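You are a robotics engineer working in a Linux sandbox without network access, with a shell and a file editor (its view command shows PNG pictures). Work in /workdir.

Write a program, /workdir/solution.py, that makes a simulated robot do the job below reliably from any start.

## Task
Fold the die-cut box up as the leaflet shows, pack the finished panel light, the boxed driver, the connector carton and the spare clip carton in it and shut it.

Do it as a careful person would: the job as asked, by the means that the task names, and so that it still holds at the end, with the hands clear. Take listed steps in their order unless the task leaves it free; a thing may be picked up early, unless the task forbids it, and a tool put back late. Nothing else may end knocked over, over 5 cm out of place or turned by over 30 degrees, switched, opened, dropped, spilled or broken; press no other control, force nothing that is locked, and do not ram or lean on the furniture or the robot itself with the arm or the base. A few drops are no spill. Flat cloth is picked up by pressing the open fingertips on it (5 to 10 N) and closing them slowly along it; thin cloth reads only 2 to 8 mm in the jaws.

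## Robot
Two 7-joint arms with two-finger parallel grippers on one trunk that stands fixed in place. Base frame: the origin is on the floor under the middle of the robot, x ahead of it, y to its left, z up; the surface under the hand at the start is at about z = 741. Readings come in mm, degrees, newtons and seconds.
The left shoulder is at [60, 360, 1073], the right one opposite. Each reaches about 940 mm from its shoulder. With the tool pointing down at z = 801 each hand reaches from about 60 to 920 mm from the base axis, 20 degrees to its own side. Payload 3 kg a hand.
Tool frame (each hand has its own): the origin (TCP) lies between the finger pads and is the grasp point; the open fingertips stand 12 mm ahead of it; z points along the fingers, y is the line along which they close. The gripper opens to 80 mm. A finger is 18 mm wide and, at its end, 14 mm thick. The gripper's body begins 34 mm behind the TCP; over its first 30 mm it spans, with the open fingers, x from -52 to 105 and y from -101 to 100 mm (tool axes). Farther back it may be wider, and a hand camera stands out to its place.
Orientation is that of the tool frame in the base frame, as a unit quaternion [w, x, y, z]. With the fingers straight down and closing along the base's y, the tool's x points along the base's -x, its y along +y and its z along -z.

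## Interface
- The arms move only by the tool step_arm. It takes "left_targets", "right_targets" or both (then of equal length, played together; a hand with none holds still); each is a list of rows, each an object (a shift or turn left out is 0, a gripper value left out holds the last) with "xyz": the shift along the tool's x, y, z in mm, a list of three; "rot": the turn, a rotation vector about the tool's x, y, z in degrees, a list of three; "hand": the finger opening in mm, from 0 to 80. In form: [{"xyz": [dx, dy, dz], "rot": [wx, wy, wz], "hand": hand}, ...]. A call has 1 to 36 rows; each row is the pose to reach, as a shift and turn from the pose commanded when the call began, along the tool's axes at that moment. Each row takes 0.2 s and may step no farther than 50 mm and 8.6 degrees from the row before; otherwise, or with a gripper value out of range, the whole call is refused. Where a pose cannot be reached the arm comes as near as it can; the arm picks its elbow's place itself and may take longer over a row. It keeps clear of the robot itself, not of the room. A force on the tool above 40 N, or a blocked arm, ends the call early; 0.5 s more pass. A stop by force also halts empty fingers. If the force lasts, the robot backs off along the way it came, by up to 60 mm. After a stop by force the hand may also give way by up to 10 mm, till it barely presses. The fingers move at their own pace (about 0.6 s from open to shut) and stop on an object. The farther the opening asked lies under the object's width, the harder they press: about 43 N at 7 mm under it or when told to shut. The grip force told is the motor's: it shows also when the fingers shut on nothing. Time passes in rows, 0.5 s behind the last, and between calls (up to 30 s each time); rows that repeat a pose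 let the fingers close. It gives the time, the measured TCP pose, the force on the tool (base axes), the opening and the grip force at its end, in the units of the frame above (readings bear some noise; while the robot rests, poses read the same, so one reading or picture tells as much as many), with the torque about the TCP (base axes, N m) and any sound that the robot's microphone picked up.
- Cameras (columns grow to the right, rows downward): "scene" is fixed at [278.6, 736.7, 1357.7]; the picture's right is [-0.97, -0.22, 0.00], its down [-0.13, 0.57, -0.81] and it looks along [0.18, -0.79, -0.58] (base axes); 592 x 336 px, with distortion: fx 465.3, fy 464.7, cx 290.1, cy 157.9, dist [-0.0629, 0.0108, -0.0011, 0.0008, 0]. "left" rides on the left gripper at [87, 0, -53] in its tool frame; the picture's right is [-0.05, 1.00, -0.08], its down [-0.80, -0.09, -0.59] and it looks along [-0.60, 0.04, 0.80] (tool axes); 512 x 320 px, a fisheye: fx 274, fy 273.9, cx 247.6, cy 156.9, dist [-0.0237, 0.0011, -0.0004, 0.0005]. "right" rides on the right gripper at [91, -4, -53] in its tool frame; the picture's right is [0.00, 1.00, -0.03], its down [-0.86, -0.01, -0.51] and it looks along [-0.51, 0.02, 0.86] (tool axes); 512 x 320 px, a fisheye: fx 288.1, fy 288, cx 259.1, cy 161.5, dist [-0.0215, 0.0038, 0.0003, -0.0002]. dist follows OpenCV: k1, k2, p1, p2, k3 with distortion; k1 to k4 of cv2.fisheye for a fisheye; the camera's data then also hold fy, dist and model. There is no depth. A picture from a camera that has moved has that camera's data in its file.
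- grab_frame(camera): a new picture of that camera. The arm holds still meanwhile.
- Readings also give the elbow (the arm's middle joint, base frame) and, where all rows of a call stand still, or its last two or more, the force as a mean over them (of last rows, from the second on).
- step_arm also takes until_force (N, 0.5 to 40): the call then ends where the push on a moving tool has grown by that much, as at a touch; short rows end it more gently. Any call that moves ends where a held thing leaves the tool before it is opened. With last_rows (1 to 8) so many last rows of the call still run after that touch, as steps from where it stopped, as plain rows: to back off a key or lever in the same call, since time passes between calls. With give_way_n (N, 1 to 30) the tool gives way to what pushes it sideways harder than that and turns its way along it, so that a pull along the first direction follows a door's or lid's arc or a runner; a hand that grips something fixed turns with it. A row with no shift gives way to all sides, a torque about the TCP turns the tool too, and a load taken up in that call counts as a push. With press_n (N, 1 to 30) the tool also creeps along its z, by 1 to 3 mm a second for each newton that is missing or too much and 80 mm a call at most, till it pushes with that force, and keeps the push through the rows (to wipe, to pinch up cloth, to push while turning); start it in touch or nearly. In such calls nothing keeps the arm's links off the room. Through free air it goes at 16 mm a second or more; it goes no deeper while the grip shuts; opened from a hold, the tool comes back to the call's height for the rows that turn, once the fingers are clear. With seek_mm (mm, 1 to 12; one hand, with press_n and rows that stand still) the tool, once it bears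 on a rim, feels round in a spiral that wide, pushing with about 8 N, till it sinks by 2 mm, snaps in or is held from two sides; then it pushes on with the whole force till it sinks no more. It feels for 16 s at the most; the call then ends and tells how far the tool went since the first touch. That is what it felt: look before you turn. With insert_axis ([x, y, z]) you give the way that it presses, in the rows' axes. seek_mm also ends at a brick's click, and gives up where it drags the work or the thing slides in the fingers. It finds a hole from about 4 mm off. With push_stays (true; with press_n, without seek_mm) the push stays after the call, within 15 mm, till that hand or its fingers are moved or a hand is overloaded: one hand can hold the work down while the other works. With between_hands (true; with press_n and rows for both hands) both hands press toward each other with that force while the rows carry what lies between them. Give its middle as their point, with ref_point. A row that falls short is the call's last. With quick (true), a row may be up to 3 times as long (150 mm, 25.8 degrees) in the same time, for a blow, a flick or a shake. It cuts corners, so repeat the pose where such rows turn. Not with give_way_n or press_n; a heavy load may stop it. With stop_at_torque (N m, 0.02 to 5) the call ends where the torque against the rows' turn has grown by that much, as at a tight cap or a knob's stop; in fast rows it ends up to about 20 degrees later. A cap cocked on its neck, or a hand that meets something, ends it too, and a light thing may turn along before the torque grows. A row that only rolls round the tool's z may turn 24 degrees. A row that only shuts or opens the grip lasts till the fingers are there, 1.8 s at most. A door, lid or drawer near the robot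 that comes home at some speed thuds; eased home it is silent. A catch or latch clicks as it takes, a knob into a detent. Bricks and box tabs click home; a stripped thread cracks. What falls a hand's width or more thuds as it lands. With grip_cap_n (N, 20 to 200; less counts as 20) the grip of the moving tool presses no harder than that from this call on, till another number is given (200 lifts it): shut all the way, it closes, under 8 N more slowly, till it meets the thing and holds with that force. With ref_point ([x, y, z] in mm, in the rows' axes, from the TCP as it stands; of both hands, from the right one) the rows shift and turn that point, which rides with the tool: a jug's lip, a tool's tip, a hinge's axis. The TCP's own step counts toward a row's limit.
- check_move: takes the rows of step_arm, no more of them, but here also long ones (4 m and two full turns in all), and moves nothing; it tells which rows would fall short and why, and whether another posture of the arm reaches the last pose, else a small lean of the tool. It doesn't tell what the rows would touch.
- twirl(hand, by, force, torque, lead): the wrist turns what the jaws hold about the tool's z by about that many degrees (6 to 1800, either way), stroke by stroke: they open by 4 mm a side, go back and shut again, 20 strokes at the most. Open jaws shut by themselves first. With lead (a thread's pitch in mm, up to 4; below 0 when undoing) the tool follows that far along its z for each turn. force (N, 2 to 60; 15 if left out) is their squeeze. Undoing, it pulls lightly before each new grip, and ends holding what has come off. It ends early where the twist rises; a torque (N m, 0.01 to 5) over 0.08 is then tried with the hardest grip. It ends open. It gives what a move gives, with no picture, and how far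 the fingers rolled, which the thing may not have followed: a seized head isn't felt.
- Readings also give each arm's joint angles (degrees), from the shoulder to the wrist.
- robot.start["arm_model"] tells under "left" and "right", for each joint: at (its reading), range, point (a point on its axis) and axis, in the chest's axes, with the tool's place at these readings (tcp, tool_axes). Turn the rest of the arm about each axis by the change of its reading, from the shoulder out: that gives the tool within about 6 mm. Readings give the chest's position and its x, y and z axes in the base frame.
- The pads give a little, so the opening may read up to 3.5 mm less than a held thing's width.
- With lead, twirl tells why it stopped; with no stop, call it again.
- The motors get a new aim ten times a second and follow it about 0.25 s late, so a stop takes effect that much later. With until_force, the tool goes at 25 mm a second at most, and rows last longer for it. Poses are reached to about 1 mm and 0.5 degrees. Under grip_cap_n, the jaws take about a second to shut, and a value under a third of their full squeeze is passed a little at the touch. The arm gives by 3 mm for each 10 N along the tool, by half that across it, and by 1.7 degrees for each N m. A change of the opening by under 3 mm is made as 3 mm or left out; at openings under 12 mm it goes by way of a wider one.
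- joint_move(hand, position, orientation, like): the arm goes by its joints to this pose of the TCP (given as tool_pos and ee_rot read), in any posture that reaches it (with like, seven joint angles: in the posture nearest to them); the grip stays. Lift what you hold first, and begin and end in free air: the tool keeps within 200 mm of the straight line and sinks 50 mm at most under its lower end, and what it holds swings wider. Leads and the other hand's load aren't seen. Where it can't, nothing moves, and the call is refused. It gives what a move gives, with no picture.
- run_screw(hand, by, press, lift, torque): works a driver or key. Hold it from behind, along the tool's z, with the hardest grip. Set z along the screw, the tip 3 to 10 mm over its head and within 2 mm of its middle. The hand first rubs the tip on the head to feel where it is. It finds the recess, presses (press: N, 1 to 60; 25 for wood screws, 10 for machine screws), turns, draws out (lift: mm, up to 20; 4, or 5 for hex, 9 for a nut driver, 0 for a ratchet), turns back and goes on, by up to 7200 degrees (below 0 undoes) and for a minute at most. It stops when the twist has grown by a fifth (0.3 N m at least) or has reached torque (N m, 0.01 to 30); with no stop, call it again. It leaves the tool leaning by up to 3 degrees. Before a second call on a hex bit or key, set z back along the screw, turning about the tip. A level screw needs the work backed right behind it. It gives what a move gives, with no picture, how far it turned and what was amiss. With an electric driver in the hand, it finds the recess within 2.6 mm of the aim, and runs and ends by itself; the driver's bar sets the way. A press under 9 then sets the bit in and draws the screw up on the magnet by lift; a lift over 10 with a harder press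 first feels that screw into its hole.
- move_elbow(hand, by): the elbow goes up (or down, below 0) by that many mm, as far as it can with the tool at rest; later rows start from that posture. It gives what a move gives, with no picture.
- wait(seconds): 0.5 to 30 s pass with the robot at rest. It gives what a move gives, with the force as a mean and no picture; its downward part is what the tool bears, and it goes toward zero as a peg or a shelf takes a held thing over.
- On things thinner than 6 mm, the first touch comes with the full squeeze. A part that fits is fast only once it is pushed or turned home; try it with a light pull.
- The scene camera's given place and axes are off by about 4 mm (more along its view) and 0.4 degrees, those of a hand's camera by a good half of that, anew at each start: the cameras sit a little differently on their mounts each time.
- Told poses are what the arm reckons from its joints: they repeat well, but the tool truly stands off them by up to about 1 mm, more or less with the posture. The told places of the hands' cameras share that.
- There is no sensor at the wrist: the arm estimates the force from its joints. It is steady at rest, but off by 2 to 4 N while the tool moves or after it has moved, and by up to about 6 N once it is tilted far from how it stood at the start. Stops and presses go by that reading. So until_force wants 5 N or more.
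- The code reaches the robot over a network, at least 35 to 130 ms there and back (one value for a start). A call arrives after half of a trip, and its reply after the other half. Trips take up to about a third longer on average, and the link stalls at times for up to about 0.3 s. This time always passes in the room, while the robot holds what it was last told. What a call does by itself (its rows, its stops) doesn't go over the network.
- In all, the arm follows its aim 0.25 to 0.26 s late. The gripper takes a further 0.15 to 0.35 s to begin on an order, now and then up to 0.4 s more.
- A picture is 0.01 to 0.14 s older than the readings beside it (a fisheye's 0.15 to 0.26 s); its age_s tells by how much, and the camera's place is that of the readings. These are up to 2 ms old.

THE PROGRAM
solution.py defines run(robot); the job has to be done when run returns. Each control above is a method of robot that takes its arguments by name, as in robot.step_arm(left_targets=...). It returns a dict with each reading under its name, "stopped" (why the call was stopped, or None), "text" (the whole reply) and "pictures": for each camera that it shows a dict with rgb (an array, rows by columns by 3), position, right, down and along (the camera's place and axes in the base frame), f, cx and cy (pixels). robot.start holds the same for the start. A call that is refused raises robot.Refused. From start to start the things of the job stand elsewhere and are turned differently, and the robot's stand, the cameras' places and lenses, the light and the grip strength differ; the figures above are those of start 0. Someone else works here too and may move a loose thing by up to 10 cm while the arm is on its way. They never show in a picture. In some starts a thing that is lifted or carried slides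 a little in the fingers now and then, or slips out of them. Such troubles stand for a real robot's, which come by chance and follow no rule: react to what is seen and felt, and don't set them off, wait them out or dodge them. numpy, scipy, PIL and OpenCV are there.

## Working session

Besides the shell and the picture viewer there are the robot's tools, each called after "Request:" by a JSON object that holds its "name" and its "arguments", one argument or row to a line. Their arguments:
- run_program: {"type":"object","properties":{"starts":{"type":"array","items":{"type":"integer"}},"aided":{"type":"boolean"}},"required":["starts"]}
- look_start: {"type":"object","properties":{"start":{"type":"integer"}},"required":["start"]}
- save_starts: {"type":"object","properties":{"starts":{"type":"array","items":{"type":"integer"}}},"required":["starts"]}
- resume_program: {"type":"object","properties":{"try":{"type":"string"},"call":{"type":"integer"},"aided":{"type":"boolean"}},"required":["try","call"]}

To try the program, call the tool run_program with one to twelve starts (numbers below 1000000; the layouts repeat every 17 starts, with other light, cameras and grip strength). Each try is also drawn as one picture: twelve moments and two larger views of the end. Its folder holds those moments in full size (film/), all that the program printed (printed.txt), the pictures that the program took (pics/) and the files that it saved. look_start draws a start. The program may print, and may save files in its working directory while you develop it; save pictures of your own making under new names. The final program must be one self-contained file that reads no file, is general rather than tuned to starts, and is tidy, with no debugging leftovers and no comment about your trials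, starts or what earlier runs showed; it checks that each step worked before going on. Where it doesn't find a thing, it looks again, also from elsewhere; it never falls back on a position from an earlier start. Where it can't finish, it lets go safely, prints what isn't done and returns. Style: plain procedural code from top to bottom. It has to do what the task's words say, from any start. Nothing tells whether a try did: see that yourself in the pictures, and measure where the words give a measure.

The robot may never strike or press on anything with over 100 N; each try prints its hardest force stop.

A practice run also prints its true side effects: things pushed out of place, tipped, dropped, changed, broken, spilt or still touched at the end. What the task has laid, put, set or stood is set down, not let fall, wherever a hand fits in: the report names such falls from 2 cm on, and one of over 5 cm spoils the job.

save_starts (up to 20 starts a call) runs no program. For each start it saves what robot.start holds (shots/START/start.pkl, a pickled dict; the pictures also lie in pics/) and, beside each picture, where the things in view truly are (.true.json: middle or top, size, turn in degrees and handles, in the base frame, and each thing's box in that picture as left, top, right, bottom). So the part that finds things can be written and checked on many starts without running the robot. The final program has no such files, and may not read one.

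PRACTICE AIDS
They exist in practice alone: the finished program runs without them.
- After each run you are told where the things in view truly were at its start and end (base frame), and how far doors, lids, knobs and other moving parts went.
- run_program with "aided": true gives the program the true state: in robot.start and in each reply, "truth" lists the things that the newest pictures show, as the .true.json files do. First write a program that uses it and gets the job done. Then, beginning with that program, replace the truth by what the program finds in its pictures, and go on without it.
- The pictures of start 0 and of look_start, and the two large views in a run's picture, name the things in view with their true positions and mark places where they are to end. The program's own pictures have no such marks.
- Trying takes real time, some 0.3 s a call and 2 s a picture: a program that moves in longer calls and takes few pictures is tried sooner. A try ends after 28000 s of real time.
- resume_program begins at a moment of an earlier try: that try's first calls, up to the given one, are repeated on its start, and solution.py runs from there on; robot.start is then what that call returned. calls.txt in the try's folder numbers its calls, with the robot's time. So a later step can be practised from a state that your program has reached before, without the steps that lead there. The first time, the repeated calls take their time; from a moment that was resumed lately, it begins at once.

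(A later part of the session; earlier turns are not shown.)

View /workdir/v/a.png

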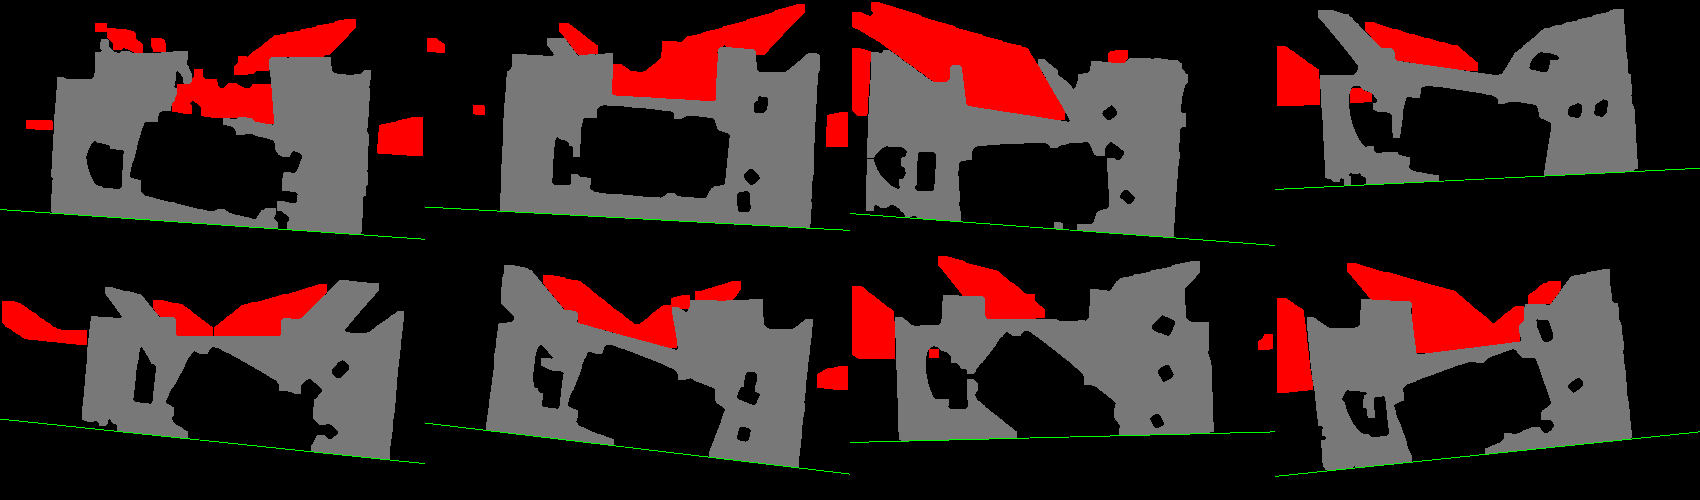

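```bash
cd /workdir && ls && cat s1.py
```

```text
L.sh
cam.py
f1.py
f2.py
f3.py
f4.py
f5.py
kin.py
lib0.py
lib1.py
m.py
m_close.py
m_full.py
mont.py
old
opt.py
ortho.py
pics
runs
s1.py
s2.py
shots
solution.py
start0
t1.py
t2.py
t3.py
t4.py
tile.py
tr.py
v
"""Fold the die-cut box, pack the panel light and its three cartons in it, and shut it.

Box frame (mm): the origin is on the table under the middle of the box's floor, u runs across the
box away from the robot, v runs from the lid toward the front wall, and z is up.
A pose is (position, rotation matrix), with the finger opening as an optional third part.
"""
from types import SimpleNamespace

import cv2
import numpy as np
from scipy import ndimage
from scipy.spatial.transform import Rotation

UP = np.array([0.0, 0.0, 1.0])
HANDS = ('left', 'right')
SIDE = {'left': 1, 'right': -1}
OTHER = {'left': 'right', 'right': 'left'}
TIP = 12.4      # how far the fingertips stand ahead of the TCP
FINGER = 14.0   # thickness of a fingertip

job = SimpleNamespace()


class Stuck(Exception):
    """A step of the job did not work."""


# ---------------------------------------------------------------- geometry

def norm(vector):
    return np.linalg.norm(vector, axis=-1)


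def heading(degrees):
    return np.array([np.cos(np.radians(degrees)), np.sin(np.radians(degrees))])


def bearing(vector):
    return np.degrees(np.arctan2(vector[1], vector[0]))


def spin(axis, degrees):
    return cv2.Rodrigues(np.asarray(axis, float) / norm(axis) * np.radians(degrees))[0]


def orient(azimuth, lean_x=0, lean_y=0):
    """The tool pointing down, its camera toward the azimuth, its wrist leaning toward x and y."""
    lean = Rotation.from_rotvec([-lean_y, lean_x, 0], degrees=True).as_matrix()
    return lean @ spin(UP, azimuth) @ np.diag([1.0, -1.0, -1.0])


def orient_angles(hand, rotation):
    """The inverse of orient, with the azimuth in the range that this wrist can turn through."""
    wrist = -rotation[:, 2]
    lean = heading(bearing(wrist)) * bearing([wrist[2], norm(wrist[:2])])
    camera = Rotation.from_rotvec([lean[1], -lean[0], 0], degrees=True).apply(rotation[:, 0])
    lowest = -70 if hand == 'left' else 70
    return np.array([(bearing(camera) - lowest) % 360 + lowest, *lean])


def box_vector(u, v, z):
    return spin(UP, job.yaw) @ np.array([u, v, z], float)


def box_point(u, v, z):
    return job.origin + box_vector(u, v, z)


def box_orient(azimuth, lean_u=0, lean_v=0):
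    return spin(UP, job.yaw) @ orient(azimuth, lean_u, lean_v)


def in_box(point):
    return (point - job.origin) @ spin(UP, job.yaw)


def shifted(pose, shift):
    return (pose[0] + shift, *pose[1:])


def opened(pose, width):
    return pose[0], pose[1], width


# ---------------------------------------------------------------- moving the arms

def reading(hand, name):
    return np.array(job.reply[f'{hand}_{name}'], float)


def tool_pose(hand):
    return reading(hand, 'tool_pos'), Rotation.from_quat(np.roll(reading(hand, 'ee_rot'), -1)).as_matrix()


def rows_through(ways, step, turn):
    """Cut the ways of one or both hands into rows of at most step mm and turn degrees."""
    rows = {hand: [job.aim[hand]] for hand in ways}
    for goals in zip(*ways.values()):
        legs = [(hand, rows[hand][-1][0], orient_angles(hand, rows[hand][-1][1]), goal, orient_angles(hand, goal[1]))
                for hand, goal in zip(ways, goals)]
        need = max(max(norm(goal[0] - p) / step, norm(b - a) / turn) for _, p, a, goal, b in legs)
        count = max(1, int(np.ceil(need - 1e-6)))
        for hand, p, a, goal, b in legs:
            for t in np.arange(1, count + 1) / count:
                rows[hand].append((p + (goal[0] - p) * t, orient(*(a + (b - a) * t)), *goal[2:]))
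    return {hand: poses[1:] for hand, poses in rows.items()}


def row_from(origin, pose):
    row = {'xyz': ((pose[0] - origin[0]) @ origin[1]).tolist(),
           'rot': Rotation.from_matrix(origin[1].T @ pose[1]).as_rotvec(degrees=True).tolist()}
    if len(pose) > 2:
        row['hand'] = float(np.clip(pose[2], 0, 80))
    return row


def move(ways, step=40, turn=7.2, **options):
    """Play the ways of one or both hands. Returns whether a force stopped them."""
    rows = rows_through(ways, step, turn)
    for first in range(0, len(next(iter(rows.values()))), 36):
        for hand in ways:
            part = rows[hand][first:first + 36]
            options[f'{hand}_targets'] = [row_from(job.aim[hand], pose) for pose in part]
            job.aim[hand] = part[-1][:2]
        job.reply = job.robot.step_arm(**options)
        stopped, short = bool(job.reply['stopped']), 'out of reach' in job.reply['text']
        miss = max(norm(tool_pose(hand)[0] - job.aim[hand][0]) for hand in ways)
        if stopped or short or 'press_n' in options:
            job.aim.update({hand: tool_pose(hand) for hand in ways})
        if stopped:
            return True
        if short and miss > 6:
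            raise Stuck('a hand cannot reach')
    return False


def go(hand, way, **options):
    return move({hand: way}, **options)


def travel(hand, way, **options):
    """Move along a way that ends in free air."""
    if go(hand, way, **options):
        raise Stuck(f'the {hand} hand met something')
    job.aim[hand] = tool_pose(hand)


def feel(hand, pose):
    """Creep toward a pose until something is touched."""
    return go(hand, [pose], step=1.5, until_force=5)


def set_fingers(hand, width, **options):
    go(hand, [opened(job.aim[hand], width)] * 5, **options)
    return reading(hand, 'grip_width')


def arm_pose(hand, joints):
    """The tool's pose and the joints' points and axes at these joint angles."""
    model = job.arms[hand]
    rotation, shift = np.transpose(job.reply['chest axes']), np.array(job.reply['chest position'])
    points, axes = [], []
    for angle, zero, point, axis in zip(joints, model['at'], model['point'], model['axis']):
        points.append(rotation @ point + shift)
        axes.append(rotation @ axis)
        turn = spin(axes[-1], angle - zero)
        rotation, shift = turn @ rotation, turn @ (shift - points[-1]) + points[-1]
    tcp = rotation @ model['tcp'] + shift
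    return tcp, rotation @ np.transpose(model['tool_axes']), np.array(points), np.array(axes)


def arm_posture(hand, pose, elbow):
    """Joint angles that reach a pose with the arm upright and its third joint at elbow."""
    azimuth, *lean = orient_angles(hand, pose[1])
    toward = -SIDE[hand] * bearing(pose[0] - job.arms[hand]['point'][0])
    joints = np.array([toward, 25, 0, 115, 0, 40, SIDE[hand] * (azimuth - 180) + toward])
    for share in np.clip(np.linspace(-0.5, 1.5, 40), 0, 1):
        joints[2] = elbow * share
        tcp, rotation, points, axes = arm_pose(hand, joints)
        twist = Rotation.from_matrix(orient(azimuth, *np.multiply(lean, share)) @ rotation.T).as_rotvec()
        slopes = np.hstack([np.cross(axes, tcp - points), 300 * axes]).T
        slopes[:, 2] = 0
        change = slopes.T @ np.linalg.solve(slopes @ slopes.T + 200 * np.eye(6), np.r_[pose[0] - tcp, 300 * twist])
        joints += np.clip(np.degrees(change), -15, 15)
    return joints


def set_elbow(hand, elbow):
    """Undo the elbow's drift; a larger value swings it out, away from the other arm."""
    if abs(reading(hand, 'joint angles')[2] - elbow) > 12:
        position, rotation = job.aim[hand]
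        quaternion = np.roll(Rotation.from_matrix(rotation).as_quat(), 1)
        try:
            job.reply = job.robot.joint_move(hand=hand, position=position.tolist(), orientation=quaternion.tolist(),
                                             like=arm_posture(hand, job.aim[hand], elbow).tolist())
        except job.robot.Refused:
            return
        job.aim[hand] = tool_pose(hand)


def raised(pose, height):
    return shifted(pose, UP * max(0, job.origin[2] + height - pose[0][2]))


def way_out(hand, pose):
    """From a pose above the box out to the hand's own side, clear of the other arm and the lamp."""
    u, v, z = in_box(pose[0])
    side = SIDE[hand]
    low = min(135, in_box(job.rack)[1] - 150) if hand == 'left' else 135
    low = side * max(side * v + 15, low)
    return [(box_point(u, *place), *pose[1:]) for place in
            ((v + 15 * side, z), (low, z + 20), (low + 20 * side, max(z, 205)))]


def stand_aside(hand, v=230):
    """Take a hand to its own side, from where its camera overlooks the box."""
    job.aim[hand] = tool_pose(hand)
    if in_box(job.aim[hand][0])[2] < 200:
        above = raised(job.aim[hand], 105)
        way = way_out(hand, above)
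        travel(hand, [above] + way[:2])
        set_elbow(hand, 5)
        travel(hand, way[2:])
    travel(hand, [(box_point(30, SIDE[hand] * v, 235), box_orient(180 - 90 * SIDE[hand]), 80)])


def hover(hand, pose, height=100, elbow=None):
    """Bring a hand to a pose at the box, coming down on it from this height."""
    above = raised(pose, height)
    way = [raised(job.aim[hand], height)]
    if in_box(way[0][0])[2] > 200:
        way += way_out(hand, above)[:0:-1]
    travel(hand, way + [above])
    if elbow is not None:
        set_elbow(hand, elbow)
    travel(hand, [pose], step=25)


def touch_card(hand, u, v, rotation, elbow=None):
    """Set the shut fingers on flat card. Returns the force that was read just above it."""
    sink = min((rotation @ [x, y, TIP])[2] for x in (-9, 9) for y in (-FINGER, FINGER))
    hover(hand, (box_point(u, v, 12 - sink), rotation, 0), elbow=elbow)
    idle = reading(hand, 'ft_force')
    if not feel(hand, (box_point(u, v, -8 - sink), rotation)):
        raise Stuck('the card was not felt')
    return idle


def hold_down(hand, u, v, rotation, newtons, elbow):
    idle = touch_card(hand, u, v, rotation, elbow)
    job.hold = hand, newtons, idle, job.aim[hand]
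    go(hand, [job.aim[hand]] * 10, press_n=float(newtons - idle @ rotation[:, 2]), push_stays=True)


def keep_holding():
    """Press again if the holding hand has eased off."""
    hand, newtons, idle, pose = job.hold
    if (reading(hand, 'ft_force') - idle)[2] < 0.6 * newtons:
        job.aim[hand] = tool_pose(hand)
        go(hand, [shifted(pose, 5 * UP)], step=4)
        feel(hand, shifted(pose, -6 * UP))
        go(hand, [job.aim[hand]] * 10, press_n=float(newtons - idle @ pose[1][:, 2]), push_stays=True)
```

```bash
cd /workdir && cat s2.py && cat t4.py
```

```text
# ---------------------------------------------------------------- cameras

def block(xs, ys, zs):
    return np.array([[x, y, z] for x in xs for y in ys for z in zs], float)


HAND_BLOCKS = [block((-32, 32), (-102, 102), (-32, -105)), block((-56, 108), (-26, 26), (-50, -100)),
               block((64, 108), (-26, 26), (-30, -60)), block((-55, 55), (-85, 85), (-105, -260))]


def project(view, points):
    """Where points show in a hand camera's fisheye picture."""
    x, y, z = np.moveaxis((points - view['eye']) @ view['axes'], -1, 0)
    radius = np.hypot(x, y) + 1e-9
    angle = np.minimum(np.arctan2(radius, z), 1.4)
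    scale = angle * np.polyval([*view['dist'][::-1], 1], angle ** 2) / radius
    return np.stack([view['cx'] + view['f'] * x * scale, view['cy'] + view['fy'] * y * scale], -1)


def pick(image, pixels):
    """The image's values at these pixels; 0 outside it."""
    flat = pixels.reshape(-1, 2).astype(np.float32)
    padded = np.vstack([flat, np.zeros((1000 - len(flat) % 1000, 2), np.float32)]).reshape(-1, 1000, 2)
    values = cv2.remap(image, padded, None, cv2.INTER_LINEAR).reshape(-1, *image.shape[2:])
    return values[:len(flat)].reshape(pixels.shape[:-1] + image.shape[2:])


def robot_free(view):
    """1 where the picture shows no part of the robot's hands and forearms, else 0."""
    mask = np.ones(view['rgb'].shape[:2], np.float32)
    for hand in HANDS:
        position, rotation = tool_pose(hand)
        half = reading(hand, 'grip_width') / 2
        finger = np.vstack([block((-11, 11), (half - 3, half + 16), (14,)),
                            block((-14, 14), (half - 3, half + 32), (-20, -36))])
        parts = [finger, finger * [1, -1, 1]] + HAND_BLOCKS[:1 if hand == view['hand'] else None]
        parts = [part @ rotation.T + position for part in parts]
        if hand != view['hand']:
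            joints = arm_pose(hand, reading(hand, 'joint angles'))[2]
            parts.append(np.vstack([joint + block(*[(-75, 75)] * 3) for joint in joints[[3, 4, 6]]]))
        for part in parts:
            points = np.linspace(part[:, None], part[None], 7).reshape(-1, 3)
            rays = points - view['eye']
            points = points[rays @ view['axes'][:, 2] > 0.2 * norm(rays)]
            if len(points):
                cv2.fillConvexPoly(mask, cv2.convexHull(project(view, points).astype(np.int32)), 0)
    mask[:2] = mask[-2:] = mask[:, :2] = mask[:, -2:] = 0
    return mask


def remounted(view, error):
    """The view with its camera shifted (mm) and turned (degrees) along its own axes."""
    turn = cv2.Rodrigues(np.radians(error[3:]))[0]
    return dict(view, eye=view['eye'] + view['axes'] @ error[:3], axes=view['axes'] @ turn)


def take_view(hand):
    job.reply = job.robot.wait(seconds=0.5)
    view = dict(job.robot.grab_frame(camera=hand)['pictures'][hand], hand=hand)
    view['eye'] = np.array(view['position'], float)
    view['axes'] = np.column_stack([view['right'], view['down'], view['along']])
    view['rgb'] = cv2.GaussianBlur(view['rgb'].astype(np.float32), (0, 0), 0.7)
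    view['free'] = robot_free(view)
    return remounted(view, job.mount[hand])


# An outline is (pixels, inward normals, shade): points along the edges that a model shows in one
# view, and for each the change of colour (a unit vector) that is expected on stepping inward.

def edge_profiles(view, outline, reach):
    """How strongly the expected edge shows at each offset along the normals."""
    pixels, normals, shade = outline
    offsets = np.arange(-reach - 1, reach + 1.1, 0.5)
    probes = pixels[:, None] + offsets[:, None] * normals[:, None]
    colours = pick(view['rgb'], probes)
    along = np.einsum('nkc,nc->nk', colours, shade)
    strength = (along[:, 2:] - along[:, :-2]) / (colours.mean((1, 2))[:, None] + 20)
    shown = (pick(view['free'], probes).min(1) > 0.99) & shade.any(1)
    return offsets[1:-1], strength * shown[:, None], shown


def edge_evidence(views, model, values, reach=1):
    """How many points of the model's outline lie on an edge, and how many are in view."""
    found = in_view = 0
    for view in views:
        _, strength, shown = edge_profiles(view, model(values, view), reach)
        found += np.tanh(np.maximum(strength.max(1), 0) ** 2 / 0.012).sum()
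        in_view += shown.sum()
    return found, in_view


def fit_outline(views, model, guess, doubt, reaches=(10, 6, 3, 2)):
    """Adjust a model's values until its outline lies on the pictures' edges."""
    values, doubt = np.array(guess, float), np.array(doubt, float)
    for reach in reaches:
        slopes, gaps = [], []
        for view in views:
            outline = model(values, view)
            offsets, strength, _ = edge_profiles(view, outline, reach)
            best = (strength * (1 - 0.5 * (offsets / offsets[-1]) ** 2))[:, 1:-1].argmax(1) + 1
            before, peak, after = (strength[np.arange(len(best)), best + k] for k in (-1, 0, 1))
            good = (peak > 0.06) & (2 * peak > before + after)
            between = np.clip((after - before) / np.maximum(2 * peak - before - after, 1e-6) / 4, -0.5, 0.5)
            moved = [model(values + 0.01 * unit, view)[0] - outline[0] for unit in np.eye(len(values))]
            slopes.append(np.einsum('knc,nc->nk', moved, outline[1])[good] / 0.01)
            gaps.append((offsets[best] + between)[good])
        slopes, gaps, change = np.vstack(slopes), np.concatenate(gaps), np.zeros(len(values))
        for width in np.geomspace(reach, 0.3 + reach / 10, 8):
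            weighted = slopes.T / (1 + ((gaps - slopes @ change) / width) ** 2) ** 2
            change = np.linalg.solve(weighted @ slopes + np.diag(doubt ** -2),
                                     weighted @ gaps + (guess - values) / doubt ** 2)
        values += change
    return values


def polygon_samples(corners, spacing):
    """Points along a flat polygon's edges, and for each a neighbour along the edge and one inside."""
    corners = np.array(corners, float)
    samples = []
    for a, b in zip(corners, np.roll(corners, -1, 0)):
        count = int(norm(b - a) // spacing)
        along = (b - a) / norm(b - a)
        inward = corners.mean(0) - a - along * ((corners.mean(0) - a) @ along)
        for t in (np.arange(count) + 0.5) / max(count, 1):
            samples.append(a + (b - a) * t + np.array([0 * along, along, inward / norm(inward)]))
    return np.array(samples)


def outline_of(view, samples, shade):
    here, along, inside = np.moveaxis(project(view, samples), 1, 0)
    normals = (along - here)[:, ::-1] * [1, -1] / (norm(along - here)[:, None] + 1e-9)
    normals *= np.sign(np.sum(normals * (inside - here), 1))[:, None]
    return here, normals, np.broadcast_to(shade, (len(here), 3))


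# ---------------------------------------------------------------- the box's shape

def mirrored(half):
    return half + [(-u, v) for u, v in half[::-1]]


def die_cut():
    """The panels as name: (parent, point on the crease, direction away from the crease, corners)."""
    panels = {
        'floor': (None, None, None, mirrored([(119.5, -97.5), (119.5, 97.5)])),
        'front': ('floor', (0, 97.5), (0, 1), mirrored([(120, 97.5), (120, 150.5)])),
        'ledge': ('front', (0, 150.5), (0, 1), mirrored([(116.5, 150.5), (116.5, 157.4)])),
        'inner': ('ledge', (0, 157.4), (0, 1), mirrored([(116.5, 157.4), (113.5, 209)])),
        'back': ('floor', (0, -97.5), (0, -1), mirrored([(119.5, -97.5), (119.5, -150.5)])),
        'lid': ('back', (0, -150.5), (0, -1), mirrored([(115, -150.5), (115, -335.7)])),
        'flap': ('lid', (0, -335.7), (0, -1), mirrored([(109, -335.7), (97, -380)]))}
    for s, side in ((1, 'far'), (-1, 'near')):
        wall = [(119.5, -94.3), (172.8, -94.3), (172.8, 94.3), (119.5, 94.3)]
        ear = [(122.5, 94.3), (171, 94.3), (171, 134), (160, 154), (122.5, 154)]
        wing = [(115, -154), (128, -161), (141, -177), (157.5, -207), (157.5, -313), (115, -330)]
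        panels[f'{side} side'] = 'floor', (119.5 * s, 0), (s, 0), np.multiply(wall, (s, 1))
        panels[f'{side} wing'] = 'lid', (115 * s, 0), (s, 0), np.multiply(wing, (s, 1))
        for t, end in ((1, 'front'), (-1, 'back')):
            panels[f'{side} {end} ear'] = f'{side} side', (0, 94.3 * t), (0, t), np.multiply(ear, (s, t))
    return panels


PANELS = die_cut()
PANEL_SAMPLES = {name: polygon_samples(panel[3], 8) for name, panel in PANELS.items()}
TABLE, BROWN, WHITE = range(3)
SHADES = np.zeros((3, 3, 3))
SHADES[BROWN, TABLE] = 0.85, 0.52, 0.05
SHADES[WHITE, TABLE] = 0.58, 0.58, 0.58
SHADES[WHITE, BROWN] = -0.1, 0.35, 0.93
SHADES[BROWN, WHITE] = 0.1, -0.35, -0.93


def panel_frames(origin, yaw, folds):
    """For each panel, the rotation and shift that take its flat (u, v, 0) to its middle plane."""
    frames = {'floor': (spin(UP, yaw), origin + 1.5 * UP)}
    for name, (parent, crease, away, _) in list(PANELS.items())[1:]:
        rotation, shift = frames[parent]
        turned = rotation @ spin([away[1], -away[0], 0], folds[name])
        frames[name] = turned, shift + (rotation - turned)[:, :2] @ crease
    return frames


def in_polygon(points, corners):
    corners = np.array(corners, float)
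    edges = np.roll(corners, -1, 0) - corners
    sides = np.sum((points[..., None, :] - corners) * edges[:, ::-1] * [1, -1], -1)
    return (sides >= 0).all(-1) | (sides <= 0).all(-1)


def first_hits(eye, points, frames):
    """The colour and the number of the panel that the rays toward these points meet first."""
    nearest, colour, panel = np.full(len(points), np.inf), np.full(len(points), TABLE), np.full(len(points), -1)
    for number, (name, (rotation, shift)) in enumerate(frames.items()):
        start, rays = (eye - shift) @ rotation, (points - eye) @ rotation
        for face in (1.5, -1.5):
            length = (face - start[2]) / (rays[:, 2] + 1e-9)
            hit = (0 < length) & (length < nearest)
            hit &= in_polygon(start[:2] + length[:, None] * rays[:, :2], PANELS[name][3])
            nearest[hit], colour[hit], panel[hit] = length[hit], BROWN if start[2] > 0 else WHITE, number
    return colour, panel


def box_outline(view, origin, yaw, folds):
    frames = panel_frames(origin, yaw, folds)
    samples, owners, facing = [], [], []
    for number, (name, (rotation, shift)) in enumerate(frames.items()):
        height = (view['eye'] - shift) @ rotation[:, 2]
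        samples.append(PANEL_SAMPLES[name] @ rotation[:, :2].T + shift + 1.5 * np.sign(height) * rotation[:, 2])
        owners.append(np.full(len(samples[-1]), number))
        facing.append(abs(height) / norm(samples[-1][:, 0] - view['eye']))
    samples = np.vstack(samples)
    inward = samples[:, 2] - samples[:, 0]
    colour, panel = first_hits(view['eye'], np.vstack([samples[:, 0] + 3 * inward, samples[:, 0] - 7 * inward]), frames)
    count = len(samples)
    shown = (panel[:count] == np.concatenate(owners)) & (np.concatenate(facing) > 0.12)
    return outline_of(view, samples, SHADES[colour[:count], colour[count:]] * shown[:, None])


def covered_by_box(points, origin, yaw):
    """Which points of the table lie under the flat blank."""
    flat = (points - origin[:2]) @ spin(UP, yaw)[:2, :2]
    return np.any([in_polygon(flat, panel[3]) for panel in PANELS.values()], 0)


# ---------------------------------------------------------------- surveying the table

CELL = 4.0
GRID = np.dstack(np.meshgrid(np.arange(200, 1200, CELL), np.arange(-900, 800, CELL), indexing='ij'))


def from_above(view, height):
    """The picture laid on a level plane over GRID, and where it covers that plane."""
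    pixels = project(view, np.dstack([GRID, np.full(GRID.shape[:2], height)]))
    return pick(view['rgb'], pixels), pick(view['free'], pixels) > 0.99


def find_blank(views, height):
    """Search the table for the flat blank's outline. Returns its origin, its yaw and the share that fits."""
    slopes = np.zeros((2, *GRID.shape[:2]), np.float32)
    for view in views:
        colours, seen = from_above(view, height)
        redness = np.log(colours[..., 0] + 10) - 0.5 * np.log(colours[..., 2] + 10)
        slope = np.array([ndimage.gaussian_filter(redness, 1.5, order) for order in ((1, 0), (0, 1))])
        slopes += slope / np.hypot(np.hypot(*slope), 0.06) * ndimage.binary_erosion(seen, iterations=5)
    samples = np.vstack(list(PANEL_SAMPLES.values()))
    inward = samples[:, 2] - samples[:, 0]
    outer = ~covered_by_box(samples[:, 0] - 7 * inward, np.zeros(2), 0)
    best = []
    for yaw in range(-80, 81, 2):
        turn = spin(UP, yaw)[:2, :2]
        cells = np.round(samples[outer, 0] @ turn.T / CELL).astype(int) + 100
        pattern = np.zeros((201, 201, 2), np.float32)
        pattern[tuple(cells.T)] = inward[outer] @ turn.T
        score = sum(cv2.filter2D(slopes[k], -1, pattern[..., k], borderType=cv2.BORDER_CONSTANT) for k in (0, 1))
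        best.append((score.max(), *GRID.reshape(-1, 2)[score.argmax()], height, yaw))

    def model(values, view):
        return box_outline(view, values[:3], values[3], dict.fromkeys(PANELS, 0))
    values = fit_outline(views, model, max(best)[1:], (30, 30, 15, 5))
    found, in_view = edge_evidence(views, model, values, 2)
    return values[:3], values[3], found / max(in_view, 150)


def against_table(view, height):
    """The view from above as (brightness, redness, blueness) relative to the bare table, and its cover."""
    colours, seen = from_above(view, height)
    logs = ndimage.gaussian_filter(np.log(colours + 12), (0.7, 0.7, 0))
    tones = np.dstack([logs.mean(2), logs[..., 0] - logs[..., 1], logs[..., 2] - logs[..., 1]])
    seen = ndimage.binary_erosion(seen, iterations=2)
    sample = seen & job.bare
    return tones - np.median(tones[sample if sample.sum() > 50 else seen], 0), seen


def map_table(views):
    """Find the bare table, its near edge and the leaflet that stands at its back."""
    blank = covered_by_box(GRID, job.origin, job.yaw)
    away = ndimage.distance_transform_edt(~blank) * CELL
    job.bare = (away > 15) & (away < 130) & (GRID[..., 0] > job.origin[0] - 100)
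    dark, bright, looks = np.zeros((3, *blank.shape))
    for view in views:
        tones, seen = against_table(view, job.origin[2])
        looks += seen
        dark += seen & (tones[..., 0] < 0.4) & (norm(tones[..., 1:]) < 0.11)
        bright += seen & (tones[..., 0] > 0.5)
    bare = ndimage.binary_opening(ndimage.binary_closing(dark > 0), np.ones((7, 7)))
    rim = bare[1:] & ~bare[:-1] & (np.roll(looks, 3, 0)[1:] > 0) & (away[1:] > 12)
    rim = GRID[1:][rim & (GRID[1:, :, 0] < job.origin[0])]
    lines = []
    for slope in np.arange(-0.3, 0.3, 0.005):
        counts, steps = np.histogram(rim[:, 0] - slope * rim[:, 1], np.arange(210, 700, 2))
        counts = np.convolve(counts, np.ones(5), 'same')
        lines.append((counts.max(), slope, steps[counts.argmax()]))
    count, *job.edge = max(lines)
    if count < 40:
        raise Stuck("the table's edge was not found")
    depth = GRID[..., 0] - np.polyval(job.edge, GRID[..., 1])
    patches = ndimage.label(bare & (depth > 0))[0]
    job.bare = np.isin(patches, patches[(away < 20) & (patches > 0)])
    tall = ndimage.binary_closing((bright > 0) & ~bare & (away > 8) & (depth > 330), iterations=2)
    job.leaflet = GRID[ndimage.binary_opening(tall, np.ones((9, 9)))]

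import pickle,sys,time
exec(open('s1.py').read()+open('s2.py').read())
def load(i):
    st=pickle.load(open(f'shots/{i}/start.pkl','rb'));job.arms=st['arm_model'];job.reply=dict(st)
    job.mount={h:np.zeros(6) for h in HANDS}
    V=pickle.load(open(f'runs/068_start{i}/survey.pkl','rb'));views=[];TT={}
    for k,c in enumerate(V):
        for o in V[k//2*2:k//2*2+2]:
            h=o['hand'];job.reply[h+'_tool_pos']=o['pose'][0];job.reply[h+'_ee_rot']=np.roll(Rotation.from_matrix(o['pose'][1]).as_quat(),1)
            job.reply[h+'_joint angles']=arm_posture(h,o['pose'],0)
        job.robot=SimpleNamespace(wait=lambda seconds:job.reply,grab_frame=lambda camera:{'pictures':{camera:c}})
        views.append(take_view(c['hand']));TT.update({t['name']:t for t in c['truth']})
    return views,TT
if __name__=='__main__':
  ims=[]
  for i in range(8):
    views,TT=load(i);t0=time.time()
    job.origin,job.yaw,share=find_blank(views,741)
    b=TT['die-cut box'];t1=time.time()
    map_table(views)
    print(i,np.round(job.origin-[*b['centre'][:2],b['foot_top_z'][0]],1),round((job.yaw-b['yaw'])%360-180,1),round(share,2),np.round(job.edge,2),job.leaflet[:,0].min(),round(t1-t0,1),round(time.time()-t1,1))
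    im=np.zeros(GRID.shape[:2]+(3,),np.uint8);im[job.bare]=120
    L=((job.leaflet-GRID[0,0])/CELL).astype(int);im[tuple(L.T)]=(0,0,255)
    im[abs(GRID[...,0]-np.polyval(job.edge,GRID[...,1]))<2]=(0,255,0)
    ims.append(im[::-1,::-1])
  cv2.imwrite('v/a.png',np.vstack([np.hstack(ims[k:k+4]) for k in (0,4)]))
```

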